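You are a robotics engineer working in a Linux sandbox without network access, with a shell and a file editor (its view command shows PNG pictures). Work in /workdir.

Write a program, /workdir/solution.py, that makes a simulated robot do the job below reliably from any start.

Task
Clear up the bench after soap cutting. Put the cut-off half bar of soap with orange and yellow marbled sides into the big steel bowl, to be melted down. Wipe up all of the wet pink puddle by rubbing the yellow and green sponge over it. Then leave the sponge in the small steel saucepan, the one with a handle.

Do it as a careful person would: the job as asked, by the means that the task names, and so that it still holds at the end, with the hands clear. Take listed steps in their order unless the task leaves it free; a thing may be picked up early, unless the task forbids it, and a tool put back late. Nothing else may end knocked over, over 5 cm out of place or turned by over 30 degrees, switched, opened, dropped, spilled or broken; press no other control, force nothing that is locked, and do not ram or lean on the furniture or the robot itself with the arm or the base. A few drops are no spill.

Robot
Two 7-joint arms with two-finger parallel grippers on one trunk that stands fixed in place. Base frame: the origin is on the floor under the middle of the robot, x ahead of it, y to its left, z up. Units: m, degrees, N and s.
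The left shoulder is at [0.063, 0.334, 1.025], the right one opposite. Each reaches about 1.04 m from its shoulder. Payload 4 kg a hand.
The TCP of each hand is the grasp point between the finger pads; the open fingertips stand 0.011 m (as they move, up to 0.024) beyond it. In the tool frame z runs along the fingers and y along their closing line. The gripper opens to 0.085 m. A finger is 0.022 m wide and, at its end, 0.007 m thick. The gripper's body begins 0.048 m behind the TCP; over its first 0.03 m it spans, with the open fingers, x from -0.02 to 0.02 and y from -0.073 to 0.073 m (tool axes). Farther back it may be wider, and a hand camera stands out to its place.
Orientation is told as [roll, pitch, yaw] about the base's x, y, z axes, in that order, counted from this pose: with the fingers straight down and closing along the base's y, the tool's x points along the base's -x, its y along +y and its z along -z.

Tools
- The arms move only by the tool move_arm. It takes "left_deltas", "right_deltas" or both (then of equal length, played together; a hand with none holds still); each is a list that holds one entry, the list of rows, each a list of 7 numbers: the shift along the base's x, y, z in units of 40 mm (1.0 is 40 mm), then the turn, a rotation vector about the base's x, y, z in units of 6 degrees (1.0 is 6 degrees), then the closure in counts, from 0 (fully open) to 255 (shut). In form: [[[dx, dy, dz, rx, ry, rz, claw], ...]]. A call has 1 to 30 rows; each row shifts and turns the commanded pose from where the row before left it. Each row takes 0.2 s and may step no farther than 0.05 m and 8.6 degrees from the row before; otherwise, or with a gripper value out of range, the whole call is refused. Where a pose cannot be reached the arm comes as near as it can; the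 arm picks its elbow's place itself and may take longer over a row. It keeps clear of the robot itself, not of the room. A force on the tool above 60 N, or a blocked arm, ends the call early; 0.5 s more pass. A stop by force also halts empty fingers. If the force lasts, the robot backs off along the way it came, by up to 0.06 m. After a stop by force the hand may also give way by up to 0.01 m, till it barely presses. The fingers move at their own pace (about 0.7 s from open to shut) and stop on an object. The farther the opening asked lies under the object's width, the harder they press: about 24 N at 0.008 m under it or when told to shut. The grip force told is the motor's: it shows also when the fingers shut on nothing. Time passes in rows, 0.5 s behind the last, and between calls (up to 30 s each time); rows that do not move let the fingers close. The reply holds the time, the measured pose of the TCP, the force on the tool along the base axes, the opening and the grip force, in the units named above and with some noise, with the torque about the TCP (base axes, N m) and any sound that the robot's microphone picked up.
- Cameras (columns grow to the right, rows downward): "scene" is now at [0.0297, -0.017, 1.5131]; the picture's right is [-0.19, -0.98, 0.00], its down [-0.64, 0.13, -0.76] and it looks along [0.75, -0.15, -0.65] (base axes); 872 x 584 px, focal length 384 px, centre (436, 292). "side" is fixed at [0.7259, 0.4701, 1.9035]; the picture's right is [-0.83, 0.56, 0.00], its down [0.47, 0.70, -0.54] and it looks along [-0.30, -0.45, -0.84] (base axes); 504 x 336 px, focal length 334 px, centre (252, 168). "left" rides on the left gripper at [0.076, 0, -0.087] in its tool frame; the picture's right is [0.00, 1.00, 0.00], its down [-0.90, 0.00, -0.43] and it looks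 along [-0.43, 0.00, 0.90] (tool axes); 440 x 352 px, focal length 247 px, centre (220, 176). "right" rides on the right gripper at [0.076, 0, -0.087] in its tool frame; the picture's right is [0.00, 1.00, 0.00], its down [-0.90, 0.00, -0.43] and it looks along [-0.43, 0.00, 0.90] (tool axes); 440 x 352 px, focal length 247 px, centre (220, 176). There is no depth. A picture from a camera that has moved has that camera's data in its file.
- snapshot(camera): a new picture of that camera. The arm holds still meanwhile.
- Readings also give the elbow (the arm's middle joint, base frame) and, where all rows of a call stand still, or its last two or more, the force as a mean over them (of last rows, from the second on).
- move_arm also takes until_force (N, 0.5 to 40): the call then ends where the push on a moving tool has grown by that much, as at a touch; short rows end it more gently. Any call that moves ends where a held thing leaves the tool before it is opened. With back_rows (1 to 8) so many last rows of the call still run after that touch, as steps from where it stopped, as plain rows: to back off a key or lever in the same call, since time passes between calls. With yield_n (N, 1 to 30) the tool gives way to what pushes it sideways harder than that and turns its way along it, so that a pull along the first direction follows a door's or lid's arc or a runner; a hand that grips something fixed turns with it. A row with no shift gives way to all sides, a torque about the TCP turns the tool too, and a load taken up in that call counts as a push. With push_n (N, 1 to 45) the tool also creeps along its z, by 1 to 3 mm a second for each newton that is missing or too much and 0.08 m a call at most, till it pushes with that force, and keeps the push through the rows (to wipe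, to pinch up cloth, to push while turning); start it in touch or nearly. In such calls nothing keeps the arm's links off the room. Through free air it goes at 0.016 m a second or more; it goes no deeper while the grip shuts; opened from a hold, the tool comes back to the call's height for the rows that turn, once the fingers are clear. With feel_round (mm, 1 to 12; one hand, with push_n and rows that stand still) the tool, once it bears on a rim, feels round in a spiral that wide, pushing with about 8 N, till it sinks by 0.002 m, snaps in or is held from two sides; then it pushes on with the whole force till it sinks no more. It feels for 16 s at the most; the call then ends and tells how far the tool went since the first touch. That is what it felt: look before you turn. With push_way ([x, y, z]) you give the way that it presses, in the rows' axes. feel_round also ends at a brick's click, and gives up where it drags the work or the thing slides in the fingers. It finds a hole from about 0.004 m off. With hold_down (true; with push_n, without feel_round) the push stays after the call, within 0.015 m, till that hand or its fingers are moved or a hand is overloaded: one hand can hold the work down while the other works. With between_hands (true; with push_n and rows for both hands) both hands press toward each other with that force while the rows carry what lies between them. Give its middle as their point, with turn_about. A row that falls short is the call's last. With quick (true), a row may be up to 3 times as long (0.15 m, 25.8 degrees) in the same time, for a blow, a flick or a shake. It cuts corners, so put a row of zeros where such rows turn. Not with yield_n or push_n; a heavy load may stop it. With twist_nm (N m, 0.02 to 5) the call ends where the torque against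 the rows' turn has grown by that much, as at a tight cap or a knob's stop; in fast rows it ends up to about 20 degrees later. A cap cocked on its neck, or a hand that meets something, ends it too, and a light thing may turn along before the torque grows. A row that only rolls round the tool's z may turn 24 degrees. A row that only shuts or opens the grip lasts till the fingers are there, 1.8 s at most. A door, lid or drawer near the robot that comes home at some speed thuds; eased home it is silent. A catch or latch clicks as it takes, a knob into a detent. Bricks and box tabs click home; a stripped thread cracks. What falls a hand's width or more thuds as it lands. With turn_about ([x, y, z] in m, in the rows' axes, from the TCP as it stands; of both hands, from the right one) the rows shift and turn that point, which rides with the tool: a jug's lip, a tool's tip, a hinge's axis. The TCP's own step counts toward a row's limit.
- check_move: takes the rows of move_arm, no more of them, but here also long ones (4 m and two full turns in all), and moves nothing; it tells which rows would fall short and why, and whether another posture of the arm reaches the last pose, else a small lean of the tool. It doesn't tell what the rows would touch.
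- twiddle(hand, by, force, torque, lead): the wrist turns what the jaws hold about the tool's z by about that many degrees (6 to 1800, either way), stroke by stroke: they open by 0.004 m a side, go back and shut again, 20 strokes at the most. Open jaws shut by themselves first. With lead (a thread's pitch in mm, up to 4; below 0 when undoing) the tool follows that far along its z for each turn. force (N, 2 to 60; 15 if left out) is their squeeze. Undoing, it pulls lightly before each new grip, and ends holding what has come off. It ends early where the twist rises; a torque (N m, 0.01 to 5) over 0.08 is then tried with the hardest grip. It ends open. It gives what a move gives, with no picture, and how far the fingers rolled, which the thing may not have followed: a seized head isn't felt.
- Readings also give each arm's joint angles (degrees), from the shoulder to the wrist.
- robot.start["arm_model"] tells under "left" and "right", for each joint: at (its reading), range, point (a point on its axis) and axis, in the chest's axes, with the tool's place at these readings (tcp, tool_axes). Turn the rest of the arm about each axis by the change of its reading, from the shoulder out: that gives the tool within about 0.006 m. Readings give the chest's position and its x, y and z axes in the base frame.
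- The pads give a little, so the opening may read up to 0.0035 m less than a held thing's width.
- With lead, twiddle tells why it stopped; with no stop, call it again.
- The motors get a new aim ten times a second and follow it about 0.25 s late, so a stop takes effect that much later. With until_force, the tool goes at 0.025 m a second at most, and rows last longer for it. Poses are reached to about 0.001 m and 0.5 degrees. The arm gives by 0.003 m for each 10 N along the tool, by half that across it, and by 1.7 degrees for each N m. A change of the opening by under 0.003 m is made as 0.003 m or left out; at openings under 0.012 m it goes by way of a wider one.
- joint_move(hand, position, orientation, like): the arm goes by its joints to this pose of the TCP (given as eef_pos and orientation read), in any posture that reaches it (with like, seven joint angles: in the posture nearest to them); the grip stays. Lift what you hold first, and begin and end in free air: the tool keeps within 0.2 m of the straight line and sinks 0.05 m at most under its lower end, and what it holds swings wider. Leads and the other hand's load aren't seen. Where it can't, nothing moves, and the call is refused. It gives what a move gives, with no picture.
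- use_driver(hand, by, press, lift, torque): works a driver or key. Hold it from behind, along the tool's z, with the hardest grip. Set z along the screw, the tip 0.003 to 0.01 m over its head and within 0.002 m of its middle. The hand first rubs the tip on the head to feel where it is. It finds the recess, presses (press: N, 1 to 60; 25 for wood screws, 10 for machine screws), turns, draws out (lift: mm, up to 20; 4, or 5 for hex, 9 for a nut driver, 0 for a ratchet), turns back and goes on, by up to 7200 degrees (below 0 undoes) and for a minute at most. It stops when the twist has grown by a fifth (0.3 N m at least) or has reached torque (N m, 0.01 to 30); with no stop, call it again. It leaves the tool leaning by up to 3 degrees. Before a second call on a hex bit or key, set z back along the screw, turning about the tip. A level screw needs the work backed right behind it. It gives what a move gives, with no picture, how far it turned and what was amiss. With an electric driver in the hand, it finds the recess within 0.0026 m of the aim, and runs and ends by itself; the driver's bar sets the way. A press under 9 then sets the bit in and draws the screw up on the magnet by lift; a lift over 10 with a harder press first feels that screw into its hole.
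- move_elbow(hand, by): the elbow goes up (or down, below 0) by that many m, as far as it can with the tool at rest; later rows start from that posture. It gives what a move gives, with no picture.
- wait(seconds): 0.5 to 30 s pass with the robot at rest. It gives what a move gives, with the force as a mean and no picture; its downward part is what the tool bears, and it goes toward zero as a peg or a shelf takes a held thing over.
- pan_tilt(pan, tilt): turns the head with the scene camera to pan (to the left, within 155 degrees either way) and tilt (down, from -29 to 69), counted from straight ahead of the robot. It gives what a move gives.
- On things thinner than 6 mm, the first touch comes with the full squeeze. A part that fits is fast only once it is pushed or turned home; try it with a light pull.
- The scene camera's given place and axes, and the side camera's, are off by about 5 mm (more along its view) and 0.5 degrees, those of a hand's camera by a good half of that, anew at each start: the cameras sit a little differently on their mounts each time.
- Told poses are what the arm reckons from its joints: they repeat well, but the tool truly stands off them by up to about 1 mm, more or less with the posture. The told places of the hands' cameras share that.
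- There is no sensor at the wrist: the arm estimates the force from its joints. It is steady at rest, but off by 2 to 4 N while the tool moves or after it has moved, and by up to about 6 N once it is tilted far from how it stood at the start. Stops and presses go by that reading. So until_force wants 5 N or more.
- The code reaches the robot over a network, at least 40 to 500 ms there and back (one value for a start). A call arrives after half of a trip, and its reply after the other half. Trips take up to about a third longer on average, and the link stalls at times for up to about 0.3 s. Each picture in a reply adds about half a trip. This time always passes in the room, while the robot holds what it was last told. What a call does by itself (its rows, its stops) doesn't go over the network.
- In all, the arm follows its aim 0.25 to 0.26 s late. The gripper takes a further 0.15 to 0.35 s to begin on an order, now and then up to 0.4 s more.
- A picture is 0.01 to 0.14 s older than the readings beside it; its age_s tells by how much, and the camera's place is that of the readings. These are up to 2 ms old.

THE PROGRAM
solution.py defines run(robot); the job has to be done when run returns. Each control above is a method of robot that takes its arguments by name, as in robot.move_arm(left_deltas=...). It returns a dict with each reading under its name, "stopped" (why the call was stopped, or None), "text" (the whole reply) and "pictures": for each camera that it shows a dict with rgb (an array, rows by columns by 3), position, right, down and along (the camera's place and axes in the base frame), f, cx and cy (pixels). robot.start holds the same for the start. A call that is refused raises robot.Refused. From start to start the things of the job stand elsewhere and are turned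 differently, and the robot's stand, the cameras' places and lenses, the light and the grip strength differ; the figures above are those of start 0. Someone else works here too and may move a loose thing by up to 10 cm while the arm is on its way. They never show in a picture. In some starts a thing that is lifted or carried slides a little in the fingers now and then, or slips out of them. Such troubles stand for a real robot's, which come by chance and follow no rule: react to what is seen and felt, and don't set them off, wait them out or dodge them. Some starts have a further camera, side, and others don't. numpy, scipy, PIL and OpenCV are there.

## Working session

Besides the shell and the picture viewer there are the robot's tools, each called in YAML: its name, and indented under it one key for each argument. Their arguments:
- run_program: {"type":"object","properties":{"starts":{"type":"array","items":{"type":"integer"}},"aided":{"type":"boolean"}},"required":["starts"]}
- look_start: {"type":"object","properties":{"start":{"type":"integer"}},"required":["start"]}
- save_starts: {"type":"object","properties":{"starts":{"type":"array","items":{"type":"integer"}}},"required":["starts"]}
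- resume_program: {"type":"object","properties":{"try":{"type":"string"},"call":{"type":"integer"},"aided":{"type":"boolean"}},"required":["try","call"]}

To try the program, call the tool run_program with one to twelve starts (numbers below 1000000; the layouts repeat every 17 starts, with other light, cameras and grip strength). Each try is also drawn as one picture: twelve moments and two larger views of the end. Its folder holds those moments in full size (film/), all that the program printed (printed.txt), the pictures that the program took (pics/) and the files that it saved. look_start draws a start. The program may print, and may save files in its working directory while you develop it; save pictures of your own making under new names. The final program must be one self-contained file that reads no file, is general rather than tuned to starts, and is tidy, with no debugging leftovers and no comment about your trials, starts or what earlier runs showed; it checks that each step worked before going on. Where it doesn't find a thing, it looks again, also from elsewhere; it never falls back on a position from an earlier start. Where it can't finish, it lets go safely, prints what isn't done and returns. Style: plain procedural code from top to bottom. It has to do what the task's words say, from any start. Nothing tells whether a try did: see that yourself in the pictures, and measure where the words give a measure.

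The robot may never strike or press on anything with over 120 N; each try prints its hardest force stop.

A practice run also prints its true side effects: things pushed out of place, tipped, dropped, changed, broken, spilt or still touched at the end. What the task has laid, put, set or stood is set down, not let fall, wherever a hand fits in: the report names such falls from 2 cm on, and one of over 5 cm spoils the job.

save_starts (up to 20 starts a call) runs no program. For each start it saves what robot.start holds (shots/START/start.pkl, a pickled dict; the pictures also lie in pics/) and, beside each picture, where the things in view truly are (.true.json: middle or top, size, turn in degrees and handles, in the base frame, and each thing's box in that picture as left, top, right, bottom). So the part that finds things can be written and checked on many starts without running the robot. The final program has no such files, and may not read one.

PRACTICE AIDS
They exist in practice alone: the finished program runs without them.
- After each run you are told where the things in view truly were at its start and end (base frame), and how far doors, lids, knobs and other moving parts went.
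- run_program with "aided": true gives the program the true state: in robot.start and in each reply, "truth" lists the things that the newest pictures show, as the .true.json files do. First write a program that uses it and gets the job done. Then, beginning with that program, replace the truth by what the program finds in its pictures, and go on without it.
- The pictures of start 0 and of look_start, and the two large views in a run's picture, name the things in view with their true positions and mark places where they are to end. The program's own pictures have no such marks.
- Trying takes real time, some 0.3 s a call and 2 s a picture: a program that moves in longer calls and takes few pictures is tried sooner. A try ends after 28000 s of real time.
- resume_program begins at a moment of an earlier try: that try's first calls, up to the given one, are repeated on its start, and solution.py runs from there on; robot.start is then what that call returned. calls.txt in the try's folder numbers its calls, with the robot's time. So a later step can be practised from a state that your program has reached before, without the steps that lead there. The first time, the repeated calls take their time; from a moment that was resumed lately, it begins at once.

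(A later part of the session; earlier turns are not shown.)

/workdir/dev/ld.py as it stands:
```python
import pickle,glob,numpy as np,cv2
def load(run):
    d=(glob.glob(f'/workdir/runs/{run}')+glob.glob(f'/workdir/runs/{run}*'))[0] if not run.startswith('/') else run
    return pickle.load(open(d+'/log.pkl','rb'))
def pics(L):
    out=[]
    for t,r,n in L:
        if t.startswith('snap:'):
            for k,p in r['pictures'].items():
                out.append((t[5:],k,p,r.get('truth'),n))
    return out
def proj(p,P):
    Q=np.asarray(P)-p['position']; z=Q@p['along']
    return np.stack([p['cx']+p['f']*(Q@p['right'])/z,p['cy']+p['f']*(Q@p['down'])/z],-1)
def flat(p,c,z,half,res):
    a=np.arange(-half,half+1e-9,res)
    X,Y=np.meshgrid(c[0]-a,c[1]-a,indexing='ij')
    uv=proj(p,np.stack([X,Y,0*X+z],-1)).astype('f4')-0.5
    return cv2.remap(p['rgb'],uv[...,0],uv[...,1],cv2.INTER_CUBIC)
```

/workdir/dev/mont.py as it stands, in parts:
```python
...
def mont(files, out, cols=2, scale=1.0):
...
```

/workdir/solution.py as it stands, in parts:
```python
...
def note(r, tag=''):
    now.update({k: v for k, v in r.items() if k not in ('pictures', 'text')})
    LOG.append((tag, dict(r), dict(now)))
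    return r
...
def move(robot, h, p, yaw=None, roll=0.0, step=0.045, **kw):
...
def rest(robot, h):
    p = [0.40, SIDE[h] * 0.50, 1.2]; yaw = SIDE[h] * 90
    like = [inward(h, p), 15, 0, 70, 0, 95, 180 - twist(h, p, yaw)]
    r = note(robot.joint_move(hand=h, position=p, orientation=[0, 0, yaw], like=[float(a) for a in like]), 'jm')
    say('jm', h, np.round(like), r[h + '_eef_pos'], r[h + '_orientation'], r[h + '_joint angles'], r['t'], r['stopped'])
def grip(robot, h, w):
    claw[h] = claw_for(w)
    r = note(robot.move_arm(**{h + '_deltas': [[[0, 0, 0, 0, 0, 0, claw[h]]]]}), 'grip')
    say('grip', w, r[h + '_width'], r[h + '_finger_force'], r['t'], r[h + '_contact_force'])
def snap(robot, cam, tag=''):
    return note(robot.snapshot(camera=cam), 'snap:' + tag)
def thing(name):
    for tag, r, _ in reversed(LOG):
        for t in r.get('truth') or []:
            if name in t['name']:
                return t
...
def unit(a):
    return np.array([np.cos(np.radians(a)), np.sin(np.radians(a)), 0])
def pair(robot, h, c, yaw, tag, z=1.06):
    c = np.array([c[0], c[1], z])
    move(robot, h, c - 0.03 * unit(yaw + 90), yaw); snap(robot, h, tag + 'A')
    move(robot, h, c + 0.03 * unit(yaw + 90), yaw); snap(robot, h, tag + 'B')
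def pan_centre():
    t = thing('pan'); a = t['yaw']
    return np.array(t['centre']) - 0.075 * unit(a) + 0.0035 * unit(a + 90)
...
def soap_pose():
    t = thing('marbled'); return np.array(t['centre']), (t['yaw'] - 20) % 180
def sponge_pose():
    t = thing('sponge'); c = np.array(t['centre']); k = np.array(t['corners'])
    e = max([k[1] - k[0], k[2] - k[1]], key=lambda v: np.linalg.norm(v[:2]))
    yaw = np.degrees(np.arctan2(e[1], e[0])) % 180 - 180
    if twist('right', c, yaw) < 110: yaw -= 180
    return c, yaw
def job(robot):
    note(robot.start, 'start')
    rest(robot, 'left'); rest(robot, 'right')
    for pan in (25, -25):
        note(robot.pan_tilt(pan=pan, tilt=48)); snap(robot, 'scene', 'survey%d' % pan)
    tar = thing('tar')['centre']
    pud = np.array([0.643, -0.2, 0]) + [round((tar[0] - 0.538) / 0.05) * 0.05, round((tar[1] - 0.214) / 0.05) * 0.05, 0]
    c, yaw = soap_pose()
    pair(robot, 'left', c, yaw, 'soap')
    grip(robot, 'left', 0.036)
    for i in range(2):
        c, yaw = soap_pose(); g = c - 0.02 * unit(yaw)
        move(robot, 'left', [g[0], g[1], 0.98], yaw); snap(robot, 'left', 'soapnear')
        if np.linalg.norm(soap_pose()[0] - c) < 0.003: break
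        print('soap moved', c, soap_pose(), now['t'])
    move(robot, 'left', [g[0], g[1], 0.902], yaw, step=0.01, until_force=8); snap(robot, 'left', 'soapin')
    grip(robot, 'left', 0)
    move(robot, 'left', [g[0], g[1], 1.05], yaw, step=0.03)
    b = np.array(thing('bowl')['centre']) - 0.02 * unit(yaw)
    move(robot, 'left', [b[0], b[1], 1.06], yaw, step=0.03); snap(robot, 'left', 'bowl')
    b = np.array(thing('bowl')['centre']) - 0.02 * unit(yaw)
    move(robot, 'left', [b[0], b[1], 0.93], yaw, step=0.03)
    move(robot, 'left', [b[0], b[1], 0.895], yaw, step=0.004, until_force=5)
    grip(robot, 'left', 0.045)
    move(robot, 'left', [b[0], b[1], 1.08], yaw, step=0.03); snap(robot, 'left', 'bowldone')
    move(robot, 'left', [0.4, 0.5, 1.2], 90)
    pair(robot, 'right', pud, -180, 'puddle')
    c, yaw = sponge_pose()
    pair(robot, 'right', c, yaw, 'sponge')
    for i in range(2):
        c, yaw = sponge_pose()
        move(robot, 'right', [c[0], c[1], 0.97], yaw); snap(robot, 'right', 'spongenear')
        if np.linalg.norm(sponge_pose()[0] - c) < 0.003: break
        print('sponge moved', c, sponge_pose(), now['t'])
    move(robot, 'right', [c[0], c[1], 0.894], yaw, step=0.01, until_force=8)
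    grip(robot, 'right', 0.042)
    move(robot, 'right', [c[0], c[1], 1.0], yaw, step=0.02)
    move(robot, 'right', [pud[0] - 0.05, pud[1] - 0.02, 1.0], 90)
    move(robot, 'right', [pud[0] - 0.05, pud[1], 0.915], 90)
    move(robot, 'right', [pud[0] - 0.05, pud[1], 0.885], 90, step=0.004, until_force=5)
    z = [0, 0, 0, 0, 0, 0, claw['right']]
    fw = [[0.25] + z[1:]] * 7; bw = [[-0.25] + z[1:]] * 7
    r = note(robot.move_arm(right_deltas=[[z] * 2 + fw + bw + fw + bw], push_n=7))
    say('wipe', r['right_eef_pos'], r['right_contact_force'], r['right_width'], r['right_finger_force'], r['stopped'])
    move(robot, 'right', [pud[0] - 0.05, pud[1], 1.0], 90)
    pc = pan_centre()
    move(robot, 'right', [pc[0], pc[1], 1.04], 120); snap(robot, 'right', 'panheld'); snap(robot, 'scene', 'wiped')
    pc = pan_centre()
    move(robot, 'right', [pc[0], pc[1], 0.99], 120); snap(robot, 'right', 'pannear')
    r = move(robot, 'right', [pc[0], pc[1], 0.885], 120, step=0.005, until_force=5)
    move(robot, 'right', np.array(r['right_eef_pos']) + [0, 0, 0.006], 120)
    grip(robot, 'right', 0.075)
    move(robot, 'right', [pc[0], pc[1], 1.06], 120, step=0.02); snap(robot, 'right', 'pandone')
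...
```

View /workdir/dev/m1.png

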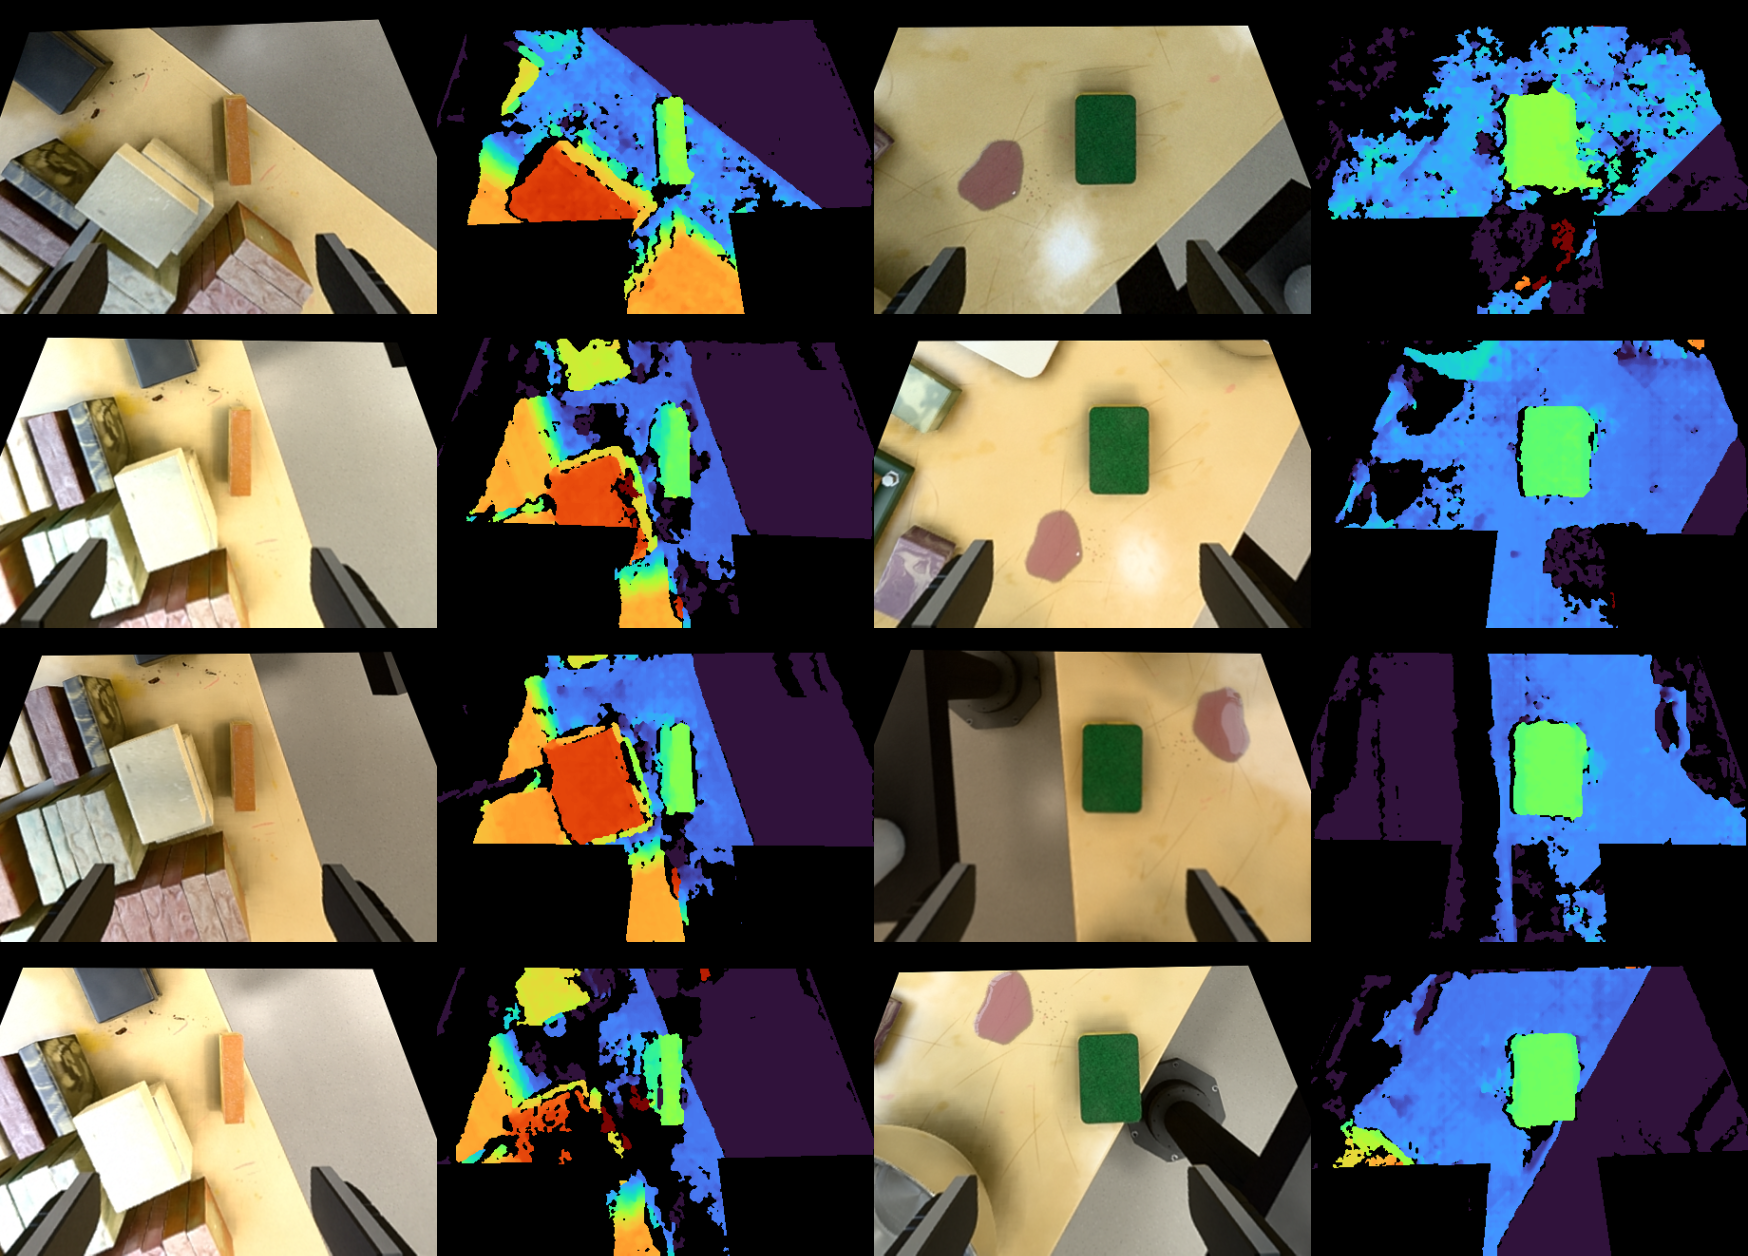

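```bash
cd /workdir; cp solution.py dev/aided1.py; python3 - <<'E'
s=open('dev/aided1.py').read()
a=s.index("    c, yaw = soap_pose()\n    pair")
s=s[:a]+'''    c, yaw = soap_pose()
    k = int(round(c[1] * 1000))
    pair(robot, 'left', c, yaw, 'soap')
    grip(robot, 'left', 0.04)
    c, yaw = soap_pose(); g = c - 0.0 * unit(yaw)
    move(robot, 'left', [g[0], g[1], 0.98], yaw, roll=-12); snap(robot, 'left', 'soapnear')
    move(robot, 'left', [g[0], g[1], 0.902], yaw, roll=-12, step=0.01, until_force=8); snap(robot, 'left', 'soapin')
    grip(robot, 'left', 0); snap(robot, 'left', 'soapgrip')
    move(robot, 'left', [g[0], g[1], 1.05], yaw, roll=-12, step=0.03)
    b = np.array(thing('bowl')['centre'])
    spot = [[tar[0] - 0.04, tar[1] + 0.12], [b[0] - 0.07, b[1] - 0.2], [b[0], b[1]], [tar[0], tar[1]]][k % 4]
    move(robot, 'left', [spot[0], spot[1], 1.05], yaw, roll=-35, step=0.03)
    move(robot, 'left', [spot[0], spot[1], [0.93, 0.93, 1.03, 0.98][k % 4]], yaw, roll=-35, step=0.03)
    grip(robot, 'left', 0.085)
    move(robot, 'left', [spot[0], spot[1], 1.08], yaw); snap(robot, 'left', 'x')
    move(robot, 'left', [0.4, 0.5, 1.2], 90)
    note(robot.pan_tilt(pan=10, tilt=48)); snap(robot, 'scene', 'flatscene')
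    c, yaw = soap_pose()
    pair(robot, 'left', c, 70, 'flat')
    move(robot, 'left', [0.4, 0.5, 1.2], 90)
    pair(robot, 'right', pud, -180, 'puddle')
    pair(robot, 'right', pan_centre(), -150, 'pan')
    c, yaw = sponge_pose()
    pair(robot, 'right', c, yaw, 'sponge')
    c, yaw = sponge_pose()
    move(robot, 'right', [c[0], c[1], 0.894], yaw); snap(robot, 'right', 'spongein')
    grip(robot, 'right', 0.042)
    move(robot, 'right', [c[0], c[1], 1.05], yaw)
    spot = pud + [0.0, -0.12, 0]
    move(robot, 'right', [spot[0], spot[1], 1.05], 90)
    move(robot, 'right', [spot[0], spot[1], 1.02], 90, roll=-[85, 100][k % 2])
    move(robot, 'right', [spot[0], spot[1], 0.98], 90, roll=-[85, 100][k % 2])
    grip(robot, 'right', 0.085)
    r = note(robot.move_arm(right_deltas=[[[-0.5, 0, -0.0, 0, 0, 0, 0]] * 4 + [[0, 0, 1, 0, 0, 0, 0]] * 3]))
    rest(robot, 'right')
    note(robot.pan_tilt(pan=-15, tilt=48)); snap(robot, 'scene', 'flipscene')
    pair(robot, 'right', thing('sponge')['centre'], -160, 'flip')
'''
open('solution.py','w').write(s)
E
```

```text
(no output)
```

run_program:
  starts: [2,4,5,6,8]
  aided: true

```text
start 2: the program ran to its end; ended at 103 s after 59 calls; force stops 0; side effects: honey soap was dropped, not set down; sponge was laid on the spill, not wiped over it; marbled soap half bar was let fall 13 cm into its place; picture: runs/008_start2/film.png
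truly, at the start (base frame, m): marbled soap half bar middle [0.439, 0.398, 0.879], turned -113.0 degrees; steel mixing bowl middle [0.57, 0.09, 0.922], turned -90.0 degrees; sponge middle [0.439, -0.109, 0.876]; milk pan middle [0.475, -0.349, 0.909], turned -109.0 degrees; tar soap bar middle [0.49, 0.267, 0.9], turned -90.0 degrees; tar soap bar middle [0.486, 0.261, 0.873], turned -90.0 degrees; plain soap bar middle [0.529, 0.423, 0.929], turned -90.0 degrees; charcoal soap bar middle [0.58, 0.349, 0.893], turned -90.0 degrees; plum soap bar middle [0.615, 0.351, 0.894], turned -90.0 degrees; plain soap bar middle [0.527, 0.44, 0.9], turned -90.0 degrees
truly, at the end (base frame, m): marbled soap half bar middle [0.585, 0.077, 0.883], turned -113.0 degrees; steel mixing bowl middle [0.57, 0.09, 0.922], turned -90.0 degrees; sponge middle [0.646, -0.263, 0.876]; milk pan middle [0.515, -0.322, 0.909], turned -100.0 degrees; kitchen scale tare button middle [0.724, -0.455, 0.879], slid to -0.0 (shut 0.0, open 0.002); fresh juniper soap bar middle [0.825, -0.24, 0.872], turned -5.0 degrees; kitchen scale middle [0.81, -0.4, 0.869], turned -90.0 degrees; press lever middle [0.848, -0.12, 1.174], turned to -0.0 degrees (shut 0.0, open 90.0); press ram middle [0.86, -0.08, 1.034], slid to -0.0 (shut 0.0, open 0.038); plain soap bar middle [0.529, 0.423, 0.929], turned -90.0 degrees; fresh lavender soap bar middle [0.725, -0.05, 0.872], turned -86.0 degrees; plain soap bar middle [0.527, 0.44, 0.9], turned -90.0 degrees; clay soap bar middle [0.508, 0.564, 0.893], turned -90.0 degrees; batter beaker middle [0.745, -0.57, 0.907], turned -90.0 degrees; clay soap bar middle [0.53, 0.564, 0.893], turned -90.0 degrees; rose soap bar middle [0.552, 0.565, 0.893], turned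 -90.0 degrees
truly, parts that move: press ram slides from 0 (shut) to 38 (open) mm: -0 at the start, -0 to -0 on the way, -0 at the end; press lever turns from 0 (shut) to 90 (open) degrees: -0 at the start, -0 to -0 on the way, -0 at the end; kitchen scale tare button slides from 0 (shut) to 2 (open) mm: -0 at the start, -0 to -0 on the way, -0 at the end
77.5 ['right hand out of reach, approached as far as the arm can: row 11 (row 11: joint 4 at its end (1 is at the shoulder); short by 0.001 m and 3.0 degrees)']

start 4: the program ran to its end; ended at 92 s after 59 calls; force stops 0; side effects: sponge was laid on the spill, not wiped over it; marbled soap half bar was let fall 4 cm into its place; picture: runs/008_start4/film.png
truly, at the start (base frame, m): marbled soap half bar middle [0.445, 0.459, 0.879], turned -90.0 degrees; steel mixing bowl middle [0.57, 0.14, 0.922], turned -90.0 degrees; sponge middle [0.443, -0.147, 0.876]; milk pan middle [0.497, -0.623, 0.909], turned -66.0 degrees; tar soap bar middle [0.49, 0.317, 0.9], turned -90.0 degrees; tar soap bar middle [0.486, 0.311, 0.873], turned -90.0 degrees
truly, at the end (base frame, m): marbled soap half bar middle [0.472, 0.48, 0.882], turned -82.0 degrees; steel mixing bowl middle [0.57, 0.14, 0.922], turned -90.0 degrees; sponge middle [0.676, -0.21, 0.876]; milk pan middle [0.497, -0.623, 0.909], turned -66.0 degrees; fresh juniper soap bar middle [0.825, -0.19, 0.872], turned -5.0 degrees; kitchen scale tare button middle [0.724, -0.405, 0.879], slid to -0.0 (shut 0.0, open 0.002); kitchen scale middle [0.81, -0.35, 0.869], turned -90.0 degrees; press lever middle [0.848, -0.07, 1.174], turned to -0.0 degrees (shut 0.0, open 90.0); press ram middle [0.86, -0.03, 1.034], slid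 to -0.0 (shut 0.0, open 0.038); plain soap bar middle [0.529, 0.473, 0.929], turned -90.0 degrees; fresh lavender soap bar middle [0.725, 0.0, 0.872], turned -86.0 degrees; plain soap bar middle [0.527, 0.49, 0.9], turned -90.0 degrees; fresh geranium soap bar middle [0.95, -0.19, 0.872], turned 6.0 degrees; batter beaker middle [0.745, -0.52, 0.907], turned -90.0 degrees; pink pigment pump middle [0.953, -0.449, 1.004], slid to -0.0 (shut 0.0, open 0.013); clay soap bar middle [0.508, 0.614, 0.893], turned -90.0 degrees
truly, parts that move: press ram slides from 0 (shut) to 38 (open) mm: -0 at the start, -0 to -0 on the way, -0 at the end; press lever turns from 0 (shut) to 90 (open) degrees: -0 at the start, -0 to -0 on the way, -0 at the end; kitchen scale tare button slides from 0 (shut) to 2 (open) mm: -0 at the start, -0 to -0 on the way, -0 at the end; pink pigment pump slides from 0 (shut) to 13 (open) mm: -0 at the start, -0 to -0 on the way, -0 at the end
STOPPED 23.7 stopped in row 5 (left hand): the held thing left the tool; the commanded pose is now the measured one

start 5: the program ran to its end; ended at 89 s after 59 calls; force stops 0; side effects: honey soap was dropped, not set down; sponge was laid on the spill, not wiped over it; marbled soap half bar was let fall 13 cm into its place; picture: runs/008_start5/film.png
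truly, at the start (base frame, m): marbled soap half bar middle [0.439, 0.426, 0.879], turned -114.0 degrees; steel mixing bowl middle [0.57, 0.09, 0.922], turned -90.0 degrees; sponge middle [0.456, -0.15, 0.876]; milk pan middle [0.512, -0.648, 0.909], turned -83.0 degrees; tar soap bar middle [0.49, 0.267, 0.9], turned -90.0 degrees; tar soap bar middle [0.486, 0.261, 0.873], turned -90.0 degrees
truly, at the end (base frame, m): marbled soap half bar middle [0.596, 0.065, 0.883], turned -125.0 degrees; steel mixing bowl middle [0.57, 0.09, 0.922], turned -90.0 degrees; sponge middle [0.623, -0.291, 0.876]; milk pan middle [0.513, -0.648, 0.909], turned -82.0 degrees; kitchen scale tare button middle [0.724, -0.455, 0.879], slid to -0.0 (shut 0.0, open 0.002); kitchen scale middle [0.81, -0.4, 0.869], turned -90.0 degrees; fresh juniper soap bar middle [0.825, -0.24, 0.872], turned -5.0 degrees; plain soap bar middle [0.529, 0.423, 0.929], turned -90.0 degrees; press lever middle [0.848, -0.12, 1.174], turned to -0.0 degrees (shut 0.0, open 90.0); batter beaker middle [0.745, -0.57, 0.907], turned -90.0 degrees; press ram middle [0.86, -0.08, 1.034], slid to -0.0 (shut 0.0, open 0.038); plain soap bar middle [0.527, 0.44, 0.9], turned -90.0 degrees; clay soap bar middle [0.508, 0.564, 0.893], turned -90.0 degrees; clay soap bar middle [0.53, 0.564, 0.893], turned -90.0 degrees; fresh lavender soap bar middle [0.725, -0.05, 0.872], turned -86.0 degrees; rose soap bar middle [0.552, 0.565, 0.893], turned -90.0 degrees
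truly, parts that move: press ram slides from 0 (shut) to 38 (open) mm: -0 at the start, -0 to -0 on the way, -0 at the end; press lever turns from 0 (shut) to 90 (open) degrees: -0 at the start, -0 to -0 on the way, -0 at the end; kitchen scale tare button slides from 0 (shut) to 2 (open) mm: -0 at the start, -0 to -0 on the way, -0 at the end
74.4 ['right hand out of reach, approached as far as the arm can: row 11 (row 11: joint 4 at its end (1 is at the shoulder); short by 0.001 m and 3.0 degrees)']
77.0 ['the right upper arm leant on something, up to 55 N', 'hardest press of base, trunk or arm so far: 55 N']
83.7 ['right hand out of reach, approached as far as the arm can: row 1 (row 1: joint 4 at its end (1 is at the shoulder); short by 0.003 m and 6.0 degrees)', 'hardest press of base, trunk or arm so far: 60 N', 'stops so far: 1']
88.5 ['hardest press of base, trunk or arm so far: 60 N', 'stops so far: 1']

start 6: the program ran to its end; ended at 125 s after 59 calls; force stops 0; side effects: sponge was laid on the spill, not wiped over it; picture: runs/008_start6/film.png
truly, at the start (base frame, m): marbled soap half bar middle [0.496, 0.409, 0.879], turned -90.0 degrees; steel mixing bowl middle [0.62, 0.09, 0.922], turned -90.0 degrees; sponge middle [0.536, -0.179, 0.876]; milk pan middle [0.558, -0.536, 0.909], turned -17.0 degrees; tar soap bar middle [0.54, 0.267, 0.9], turned -90.0 degrees; tar soap bar middle [0.536, 0.261, 0.873], turned -90.0 degrees
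truly, at the end (base frame, m): marbled soap half bar middle [0.57, -0.125, 0.879], turned -95.0 degrees; steel mixing bowl middle [0.62, 0.09, 0.922], turned -90.0 degrees; sponge middle [0.655, -0.276, 0.876]; milk pan middle [0.558, -0.536, 0.909], turned -17.0 degrees; kitchen scale tare button middle [0.774, -0.455, 0.879], slid to -0.0 (shut 0.0, open 0.002); kitchen scale middle [0.86, -0.4, 0.869], turned -90.0 degrees; fresh juniper soap bar middle [0.875, -0.24, 0.872], turned -5.0 degrees; press lever middle [0.898, -0.12, 1.174], turned to -0.0 degrees (shut 0.0, open 90.0); plain soap bar middle [0.579, 0.423, 0.929], turned -90.0 degrees; press ram middle [0.91, -0.08, 1.034], slid to -0.0 (shut 0.0, open 0.038); fresh lavender soap bar middle [0.775, -0.05, 0.872], turned -86.0 degrees; batter beaker middle [0.795, -0.57, 0.907], turned -90.0 degrees; clay soap bar middle [0.558, 0.564, 0.893], turned -90.0 degrees; plain soap bar middle [0.577, 0.44, 0.9], turned -90.0 degrees; clay soap bar middle [0.58, 0.564, 0.893], turned -90.0 degrees; rose soap bar middle [0.602, 0.565, 0.893], turned -90.0 degrees
truly, parts that move: press ram slides from 0 (shut) to 38 (open) mm: -0 at the start, -0 to -0 on the way, -0 at the end; press lever turns from 0 (shut) to 90 (open) degrees: -0 at the start, -0 to -0 on the way, -0 at the end; kitchen scale tare button slides from 0 (shut) to 2 (open) mm: -0 at the start, -0 to -0 on the way, -0 at the end

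start 8: the program ran to its end; ended at 100 s after 59 calls; force stops 0; side effects: sponge was laid on the spill, not wiped over it; marbled soap half bar was let fall 3 cm into its place; picture: runs/008_start8/film.png
truly, at the start (base frame, m): marbled soap half bar middle [0.487, 0.435, 0.879], turned 85.0 degrees; steel mixing bowl middle [0.62, 0.09, 0.922], turned -90.0 degrees; sponge middle [0.518, -0.215, 0.876]; milk pan middle [0.553, -0.628, 0.909], turned -158.0 degrees; tar soap bar middle [0.54, 0.267, 0.9], turned -90.0 degrees; tar soap bar middle [0.536, 0.261, 0.873], turned -90.0 degrees
truly, at the end (base frame, m): marbled soap half bar middle [0.56, 0.257, 0.933], turned 84.0 degrees; steel mixing bowl middle [0.62, 0.09, 0.922], turned -90.0 degrees; sponge middle [0.697, -0.245, 0.876]; milk pan middle [0.553, -0.628, 0.909], turned -158.0 degrees; fresh juniper soap bar middle [0.875, -0.24, 0.872], turned -5.0 degrees; kitchen scale tare button middle [0.774, -0.455, 0.879], slid to -0.0 (shut 0.0, open 0.002); press lever middle [0.898, -0.12, 1.174], turned to -0.0 degrees (shut 0.0, open 90.0); kitchen scale middle [0.86, -0.4, 0.869], turned -90.0 degrees; press ram middle [0.91, -0.08, 1.034], slid to -0.0 (shut 0.0, open 0.038); fresh lavender soap bar middle [0.775, -0.05, 0.872], turned -86.0 degrees; plain soap bar middle [0.579, 0.423, 0.929], turned -90.0 degrees; batter beaker middle [0.795, -0.57, 0.907], turned -90.0 degrees; fresh geranium soap bar middle [1.0, -0.24, 0.872], turned 6.0 degrees; clay soap bar middle [0.558, 0.564, 0.893], turned -90.0 degrees; plain soap bar middle [0.577, 0.44, 0.9], turned -90.0 degrees; clay soap bar middle [0.58, 0.564, 0.893], turned -90.0 degrees
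truly, parts that move: press ram slides from 0 (shut) to 38 (open) mm: -0 at the start, -0 to -0 on the way, -0 at the end; press lever turns from 0 (shut) to 90 (open) degrees: -0 at the start, -0 to -0 on the way, -0 at the end; kitchen scale tare button slides from 0 (shut) to 2 (open) mm: -0 at the start, -0 to -0 on the way, -0 at the end
```

```bash
cd /workdir; python3 - <<'E'
import sys; sys.path.insert(0,'dev')
from ld import *; from mont import mont
ims=[]
for s in (2,4,5,6,8):
    L=pics(load('008_start%d'%s)); P={t:p for t,k,p,tr,n in L}
    for t in ('soapin','soapgrip','flatA','flatscene','flipA'):
        if t not in P: ims.append(np.zeros((10,10,3),'u1')); continue
        im=P[t]['rgb'][...,::-1]
        if 'scene' in t: im=im[130:482,200:640]
        ims.append(im)
mont(ims,'dev/m1.png',5,0.8)
E
```

```text
(no output)
```

View /workdir/dev/m1.png

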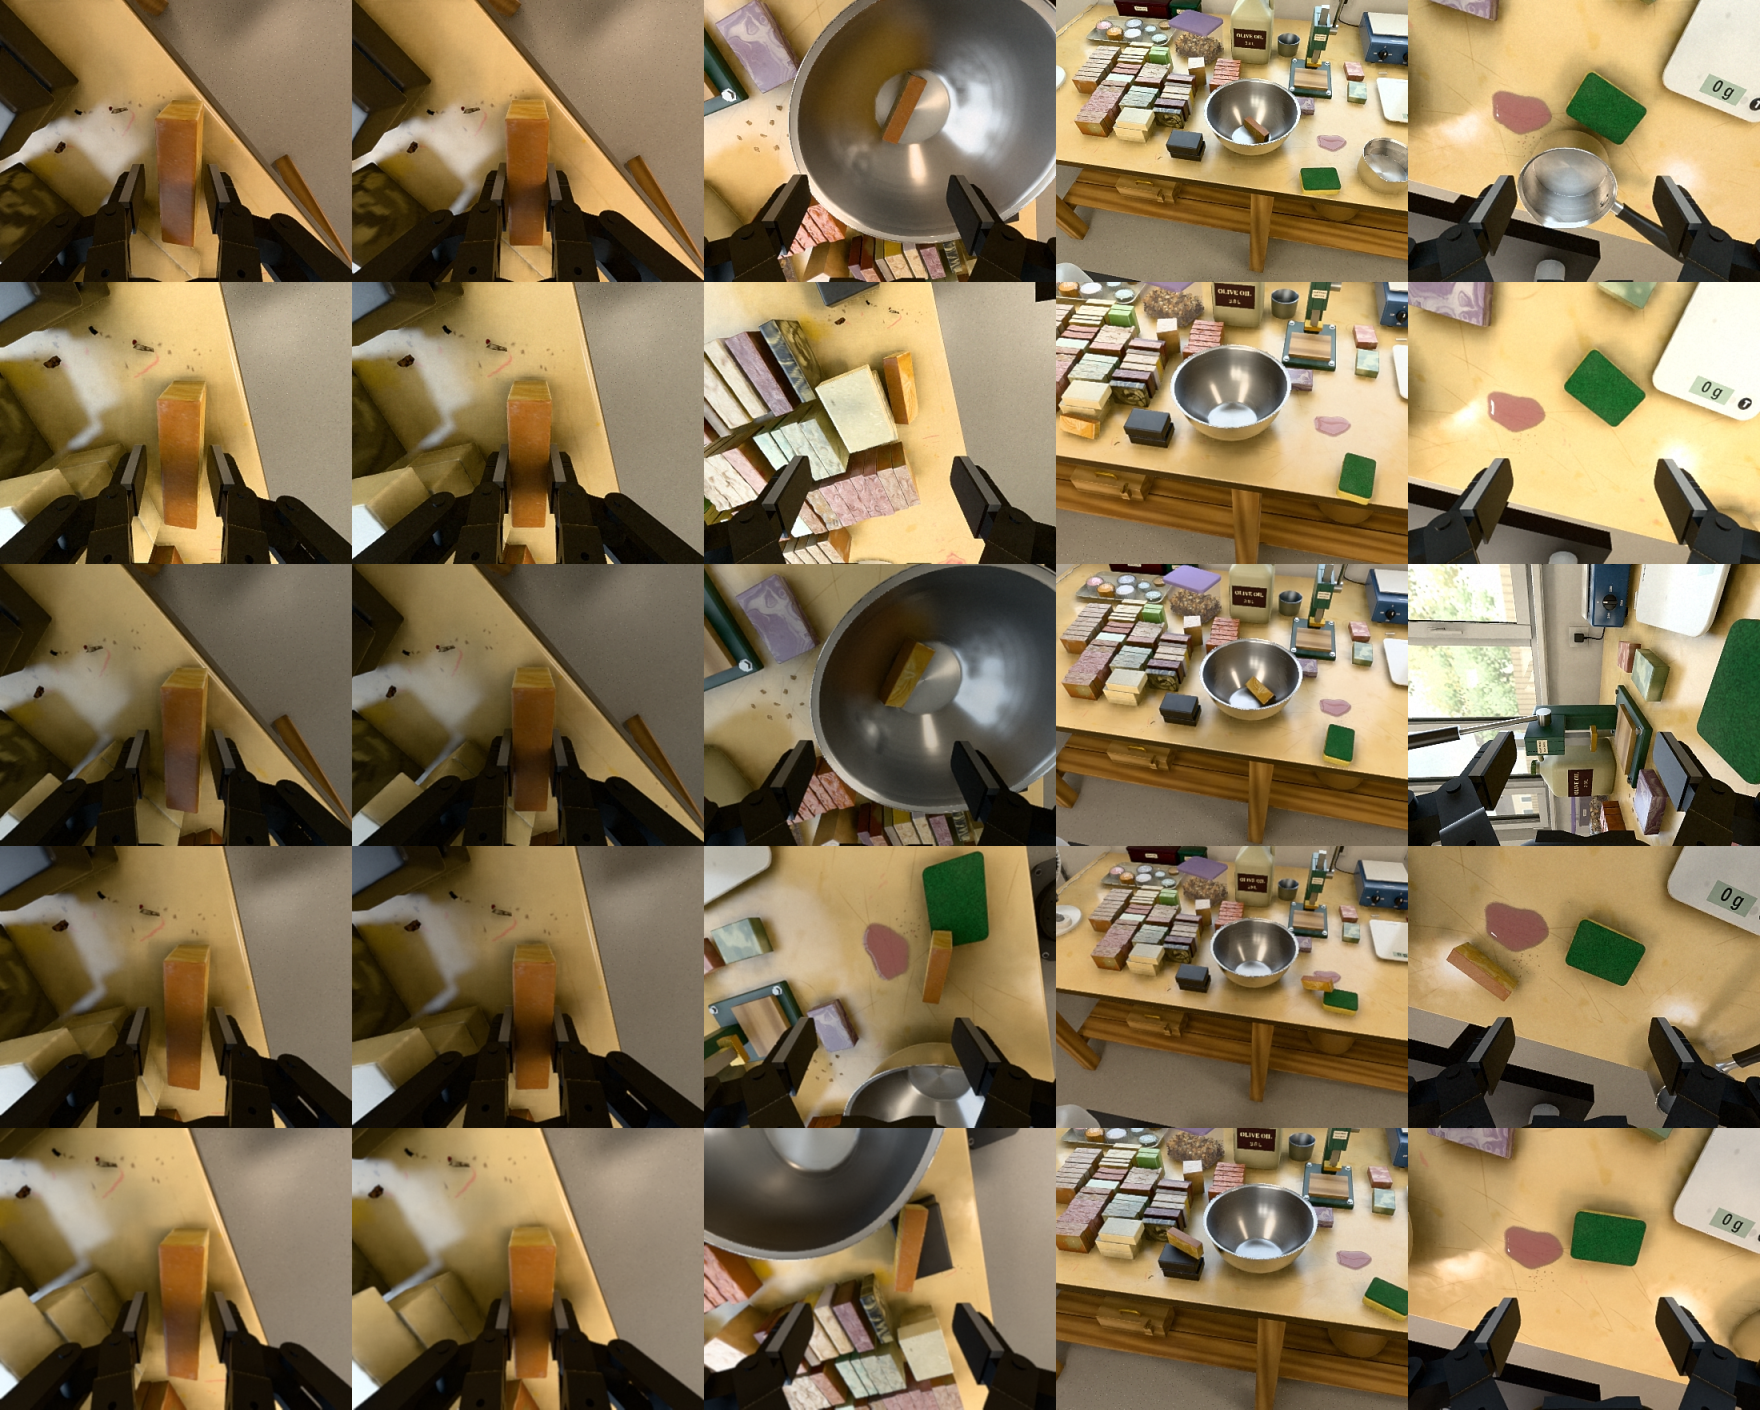

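```bash
cd /workdir; sed -e 's/  */ /g' runs/008_start4/out.txt | sed -n 6,12p | cut -c1-170; python3 - <<'E'
import sys; sys.path.insert(0,'dev')
from ld import *
L=load('008_start4')
for t,r,n in L:
    if r.get('stopped') and 'left the tool' in r['stopped']: print(r['text'][-700:]); print([k for k in r if not k.startswith(('left_','right_'))])
for s in (2,4,5,6,8):
  for t,k,p,tr,n in pics(load('008_start%d'%s)):
    if t in('soapgrip','flatA'): print(s,t,n['left_width'],[(x['centre'],x['yaw'],x['tilt'],x['foot_top_z']) for x in tr if 'marbled' in x['name']])
E
ls runs/008_start4/film
```

```text
move left [0.445 0.459 0.98 ] 70 -> [0.4444, 0.4594, 0.9805] [-11.8, 0.3, 69.8] F [-1.1, 1.4, -1.3] w 0.04 0.0 t 16.4 [-29. 12. -4. 107. -10. 53. 140.]
move left [0.445 0.459 0.902] 70 -> [0.4455, 0.4587, 0.9017] [-11.9, -0.2, 69.9] F [0.1, 0.3, 0.0] w 0.04 0.1 t 20.3 [-29. 19. -5. 116. -11. 37. 142.]
grip 0 0.0224 31.1 21.8 [0.3, 0.8, 2.8]
STOPPED stopped in row 5 (left hand): the held thing left the tool; the commanded pose is now the measured one
move left [0.445 0.459 1.05 ] 70 -> [0.4448, 0.4589, 1.0284] [-12.3, -0.2, 70.2] F [-0.7, -0.4, 0.1] w 0.0 25.3 t 23.7 [-29. 8. -5. 102. -9. 61. 138.]
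move left [0.49 0.317 1.05 ] 70 -> [0.4895, 0.3172, 1.0498] [-34.9, -0.1, 70.0] F [-2.0, 1.5, 1.9] w 0.0 24.8 t 25.5 [-23. -2. -12. 118. -30. 36. 141.]
move left [0.49 0.317 0.98 ] 70 -> [0.4898, 0.3172, 0.98] [-35.0, 0.0, 69.9] F [-2.0, 0.7, 1.3] w 0.0 24.7 t 26.8 [-23. 5. -14. 127. -44. 23. 157.]

left_joint angles: [-29.3, 8.5, -4.8, 102.0, -8.8, 60.8, 138.2]
left_elbow: [0.1112, 0.3652, 1.4409]
right_eef_pos: [0.4002, -0.4998, 1.2004]
right_orientation: [-0.2, -0.1, -89.9]
right_contact_force: [0.4, 0.4, 0.4]
right_moment: [-0.03, 0.02, -0.14]
right_width: 0.0851
right_finger_force: 0.0
right_joint angles: [-25.1, 10.2, 2.0, 66.8, -0.2, 103.2, 117.1]
right_elbow: [0.1249, -0.3659, 1.4389]
left joints allow a turn about the tool's z of: [40.0, -320.0]
chest position: [-0.0001, 0.0, 1.0246]
chest axes: [[1.0, 0.0, 0.0], [0.0, 1.0, 0.0], [0.0, 0.0, 1.0]]
head pan, tilt: [-25.0, 48.1]
stopped in row 5 (left hand): the held thing left the tool; the commanded pose is now the measured one
['stopped', 'text', 't', "left joints allow a turn about the tool's z of", 'chest position', 'chest axes', 'head pan, tilt', 'stopped in row 5 (left hand)', 'truth', 'pictures']
2 soapgrip 0.0224 [([0.442, 0.394, 0.881], -115.0, 12, [0.854, 0.908])]
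2 flatA 0.0851 [([0.585, 0.077, 0.883], -113.0, 0, [0.864, 0.903])]
4 soapgrip 0.0224 [([0.45, 0.457, 0.881], -91.0, 11, [0.854, 0.908])]
4 flatA 0.0851 [([0.472, 0.48, 0.882], -82.0, 33, [0.844, 0.92])]
5 soapgrip 0.0224 [([0.442, 0.423, 0.881], -116.0, 12, [0.854, 0.908])]
5 flatA 0.0853 [([0.596, 0.065, 0.883], -125.0, 59, [0.839, 0.927])]
6 soapgrip 0.0224 [([0.5, 0.407, 0.881], -91.0, 13, [0.854, 0.909])]
6 flatA 0.0851 [([0.577, -0.11, 0.897], -92.0, 25, [0.857, 0.936])]
8 soapgrip 0.0223 [([0.491, 0.433, 0.881], 84.0, 13, [0.854, 0.909])]
8 flatA 0.0851 [([0.56, 0.257, 0.933], 84.0, 0, [0.914, 0.953])]
00_0s.png
01_9s.png
02_11s.png
03_22s.png
04_29s.png
05_35s.png
06_40s.png
07_53s.png
08_59s.png
09_85s.png
10_86s.png
11_92s.png
```

```bash
cd /workdir; cat >> dev/ld.py <<'E'
import os
RUNS=['006_start0']+['007_start%d'%s for s in (1,3,7,9,11,12,13,14)]+['008_start%d'%s for s in (2,4,5,6,8)]
def unit(a): return np.array([np.cos(np.radians(a)),np.sin(np.radians(a)),0.])
def tr_of(tr,name):
    for x in tr or []:
        if name in x['name']: return x
def samp(p,P):
    uv=proj(p,P).reshape(-1,1,2).astype('f4')-0.5
    return cv2.remap(p['rgb'],uv[...,0],uv[...,1],cv2.INTER_LINEAR)[:,0]
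E
python3 - <<'E'
import sys; sys.path.insert(0,'dev')
from ld import *
def hsv(c):
    h=cv2.cvtColor((c[None]/255.).astype('f4'),cv2.COLOR_RGB2HSV)[0]; h[:,0]=(h[:,0]+60)%360-60
    m=np.median(h,0); return '%3.0f %2.0f %2.0f'%(m[0],m[1]*100,min(99,m[2]*100))
print('run | cam: top | side | bench near | bench far || sponge top | sponge side | puddle')
for r in RUNS:
    L=pics(load(r)); P={t:(p,tr,n) for t,k,p,tr,n in L}
    t=tr_of(P['survey25'][1],'marbled'); c=np.array(t['centre']); y=(t['yaw']-20)%180; u,v=unit(y),unit(y+90)
    s=np.linspace(-0.035,0.035,30)[:,None]
    sp=np.array(tr_of(P['survey-25'][1],'sponge')['centre'])
    n=P['puddleA'][2]; pud=np.array(n['right_eef_pos'])+[0,-0.03,0]; pud[2]=0.86
    for a,b,d in (('survey25','survey-25','survey-25'),('soapB','spongeA','puddleA')):
        p=P[a][0]
        top=samp(p,c+[0,0,0.02]+s*u); side=samp(p,c+s*u+0.0105*v); near=samp(p,c+[0,0,-0.019]+s*u-(0.02*v if a!='survey25' else -0.02*v)); far=samp(p,c+[0,0,-0.019]+s*u*0.3+0.09*u+0.03*v)
        g=samp(P[b][0],sp+[0,0,0.016]+s*u*0.5); pk=samp(P[d][0],pud+s*u*0.5); bp=samp(P[d][0],pud+[0.05,0,0]+s*u*0.5)
        print(r[9:].rjust(2) if a=='survey25' else '  ',hsv(top),'|',hsv(side),'|',hsv(near),'|',hsv(far),'||',hsv(g),'|',hsv(pk),'|',hsv(bp),end='    ' if a=='survey25' else '\n')
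E
```

```text
run | cam: top | side | bench near | bench far || sponge top | sponge side | puddle
 0  26 60 66 |  39 73 73 |  39 57 65 |  38 44 88 || 120 57 33 |  -8 21 68 |  37 22 94        30 78 65 |  34 67 79 |  40 70 41 |  38 49 92 || 124 68 39 |  11 46 78 |  47 41 99
 1  26 55 74 |  40 60 80 |  38 48 74 |  39 39 93 || 136 63 35 | -32 15 80 |  37 11 99        29 65 69 |  35 63 78 |  41 51 48 |  40 40 87 || 139 75 34 |  -1 30 69 |  45 31 96
 3  28 61 69 |  30 64 67 |  40 46 71 |  40 48 68 || 135 61 35 |  -7 18 69 |  41 19 93        30 67 68 |  39 58 83 |  40 68 42 |  41 45 71 || 140 82 28 |   4 34 50 |  47 35 73
 7  22 48 71 |  38 79 73 |  35 46 76 |  36 45 92 || 113 54 35 |  -6 19 79 |  34 21 97        28 72 75 |  36 64 92 |  36 71 47 |  38 47 99 || 126 72 37 |   9 42 70 |  38 43 94
 9  25 58 87 |  37 72 92 |  35 54 88 |  38 42 99 || 115 44 42 |   1 21 89 |  42 20 99        30 67 81 |  40 55 88 |  39 52 56 |  43 37 99 || 130 69 37 |  10 40 73 |  41 39 98
11  29 66 65 |  31 70 64 |  39 49 61 |  40 39 84 || 133 62 33 | -27 15 69 |  45  9 85        29 70 66 |  32 77 66 |  39 58 47 |  38 44 85 || 133 71 36 |   5 39 64 |  38 41 91
12  26 52 74 |  39 68 80 |  38 47 75 |  38 37 92 || 126 54 35 |  -3 19 77 |  39 18 93        29 72 68 |  35 64 83 |  40 60 45 |  37 44 91 || 129 70 31 |   8 45 66 |  36 44 88
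13  26 60 64 |  37 68 80 |  38 61 64 |  37 50 84 || 125 60 31 | -11 16 74 |  35 19 93        30 77 58 |  33 75 64 |  41 82 29 |  38 47 82 || 128 75 28 |  10 46 66 |  38 47 93
14  23 47 83 |  38 63 94 |  35 47 76 |  36 38 97 || 126 47 42 |  -3 22 82 |  32 17 98        28 63 80 |  30 65 81 |  40 46 58 |  38 36 98 || 136 71 36 |   3 32 79 |  46 30 99
 2  28 59 74 |  38 53 85 |  38 45 81 |  39 48 91 || 121 58 37 |   0 17 79 |  42 20 96        27 71 72 |  34 64 88 |  37 56 53 |  35 52 88 || 124 67 39 |  10 42 73 |  38 42 98
 4  27 64 79 |  37 63 94 |  37 57 78 |  37 43 96 || 117 55 37 |   1 23 84 |  38 22 97        30 72 79 |  37 60 95 |  41 58 53 |  42 40 99 || 125 67 36 |  10 42 71 |  39 42 95
 5  27 63 65 |  28 65 67 |  36 52 66 |  37 49 79 || 131 64 33 |  -8 21 75 |  36 21 96        30 75 55 |  31 77 56 |  42 60 39 |  40 48 70 || 132 76 28 |   8 43 60 |  40 42 88
 6  26 59 62 |  37 68 74 |  36 59 63 |  37 50 85 || 121 60 28 |  -2 22 64 |  35 27 87        30 78 56 |  30 76 60 |  40 69 35 |  38 48 81 || 128 77 26 |   9 45 55 |  38 45 78
 8  24 51 66 |  38 66 79 |  37 55 64 |  37 48 86 || 126 56 33 | -14 18 71 |  36 20 91        29 72 66 |  30 74 70 |  40 68 41 |  36 47 93 || 129 75 27 |   8 45 58 |  36 45 83
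```

```bash
cd /workdir; python3 - <<'E'
s=open('dev/aided1.py').read()
a=s.index("    c, yaw = soap_pose()\n    pair")
s=s[:a]+'''    c, yaw = soap_pose()
    k = int(round(c[1] * 1000))
    pair(robot, 'left', c, yaw, 'soap')
    grip(robot, 'left', 0.036)
    for i in range(2):
        c, yaw = soap_pose(); g = c - 0.015 * unit(yaw)
        move(robot, 'left', [g[0], g[1], 0.98], yaw)
        move(robot, 'left', [g[0], g[1], 0.904], yaw, step=0.02); snap(robot, 'left', 'soapin')
        if np.linalg.norm(soap_pose()[0] - c) < 0.003: break
        move(robot, 'left', [g[0], g[1], 0.98], yaw)
    grip(robot, 'left', 0)
    move(robot, 'left', [g[0], g[1], 1.0], yaw, step=0.03)
    spot = [[tar[0] - 0.035, tar[1] + 0.11], [tar[0] - 0.025, tar[1] + 0.21]][k % 2]
    move(robot, 'left', [spot[0], spot[1], 1.0], 90, roll=-62, step=0.03)
    move(robot, 'left', [spot[0] - 0.02, spot[1], 0.895], 90, roll=-62, step=0.03)
    grip(robot, 'left', 0.05)
    move(robot, 'left', [spot[0] - 0.08, spot[1], 0.92], 90, roll=-62)
    move(robot, 'left', [spot[0] - 0.08, spot[1], 1.05], 90, roll=-62)
    grip(robot, 'left', 0.085)
    move(robot, 'left', [0.4, 0.5, 1.2], 90)
    note(robot.pan_tilt(pan=25, tilt=48)); snap(robot, 'scene', 'flatscene')
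    c, yaw = soap_pose()
    pair(robot, 'left', c, 70, 'flat')
    move(robot, 'left', [0.4, 0.5, 1.2], 90)
    pair(robot, 'right', pud, -180, 'puddle')
    pair(robot, 'right', pan_centre(), -150, 'pan')
    c, yaw = sponge_pose()
    pair(robot, 'right', c, yaw, 'sponge')
'''
open('solution.py','w').write(s)
E
```

```text
(no output)
```

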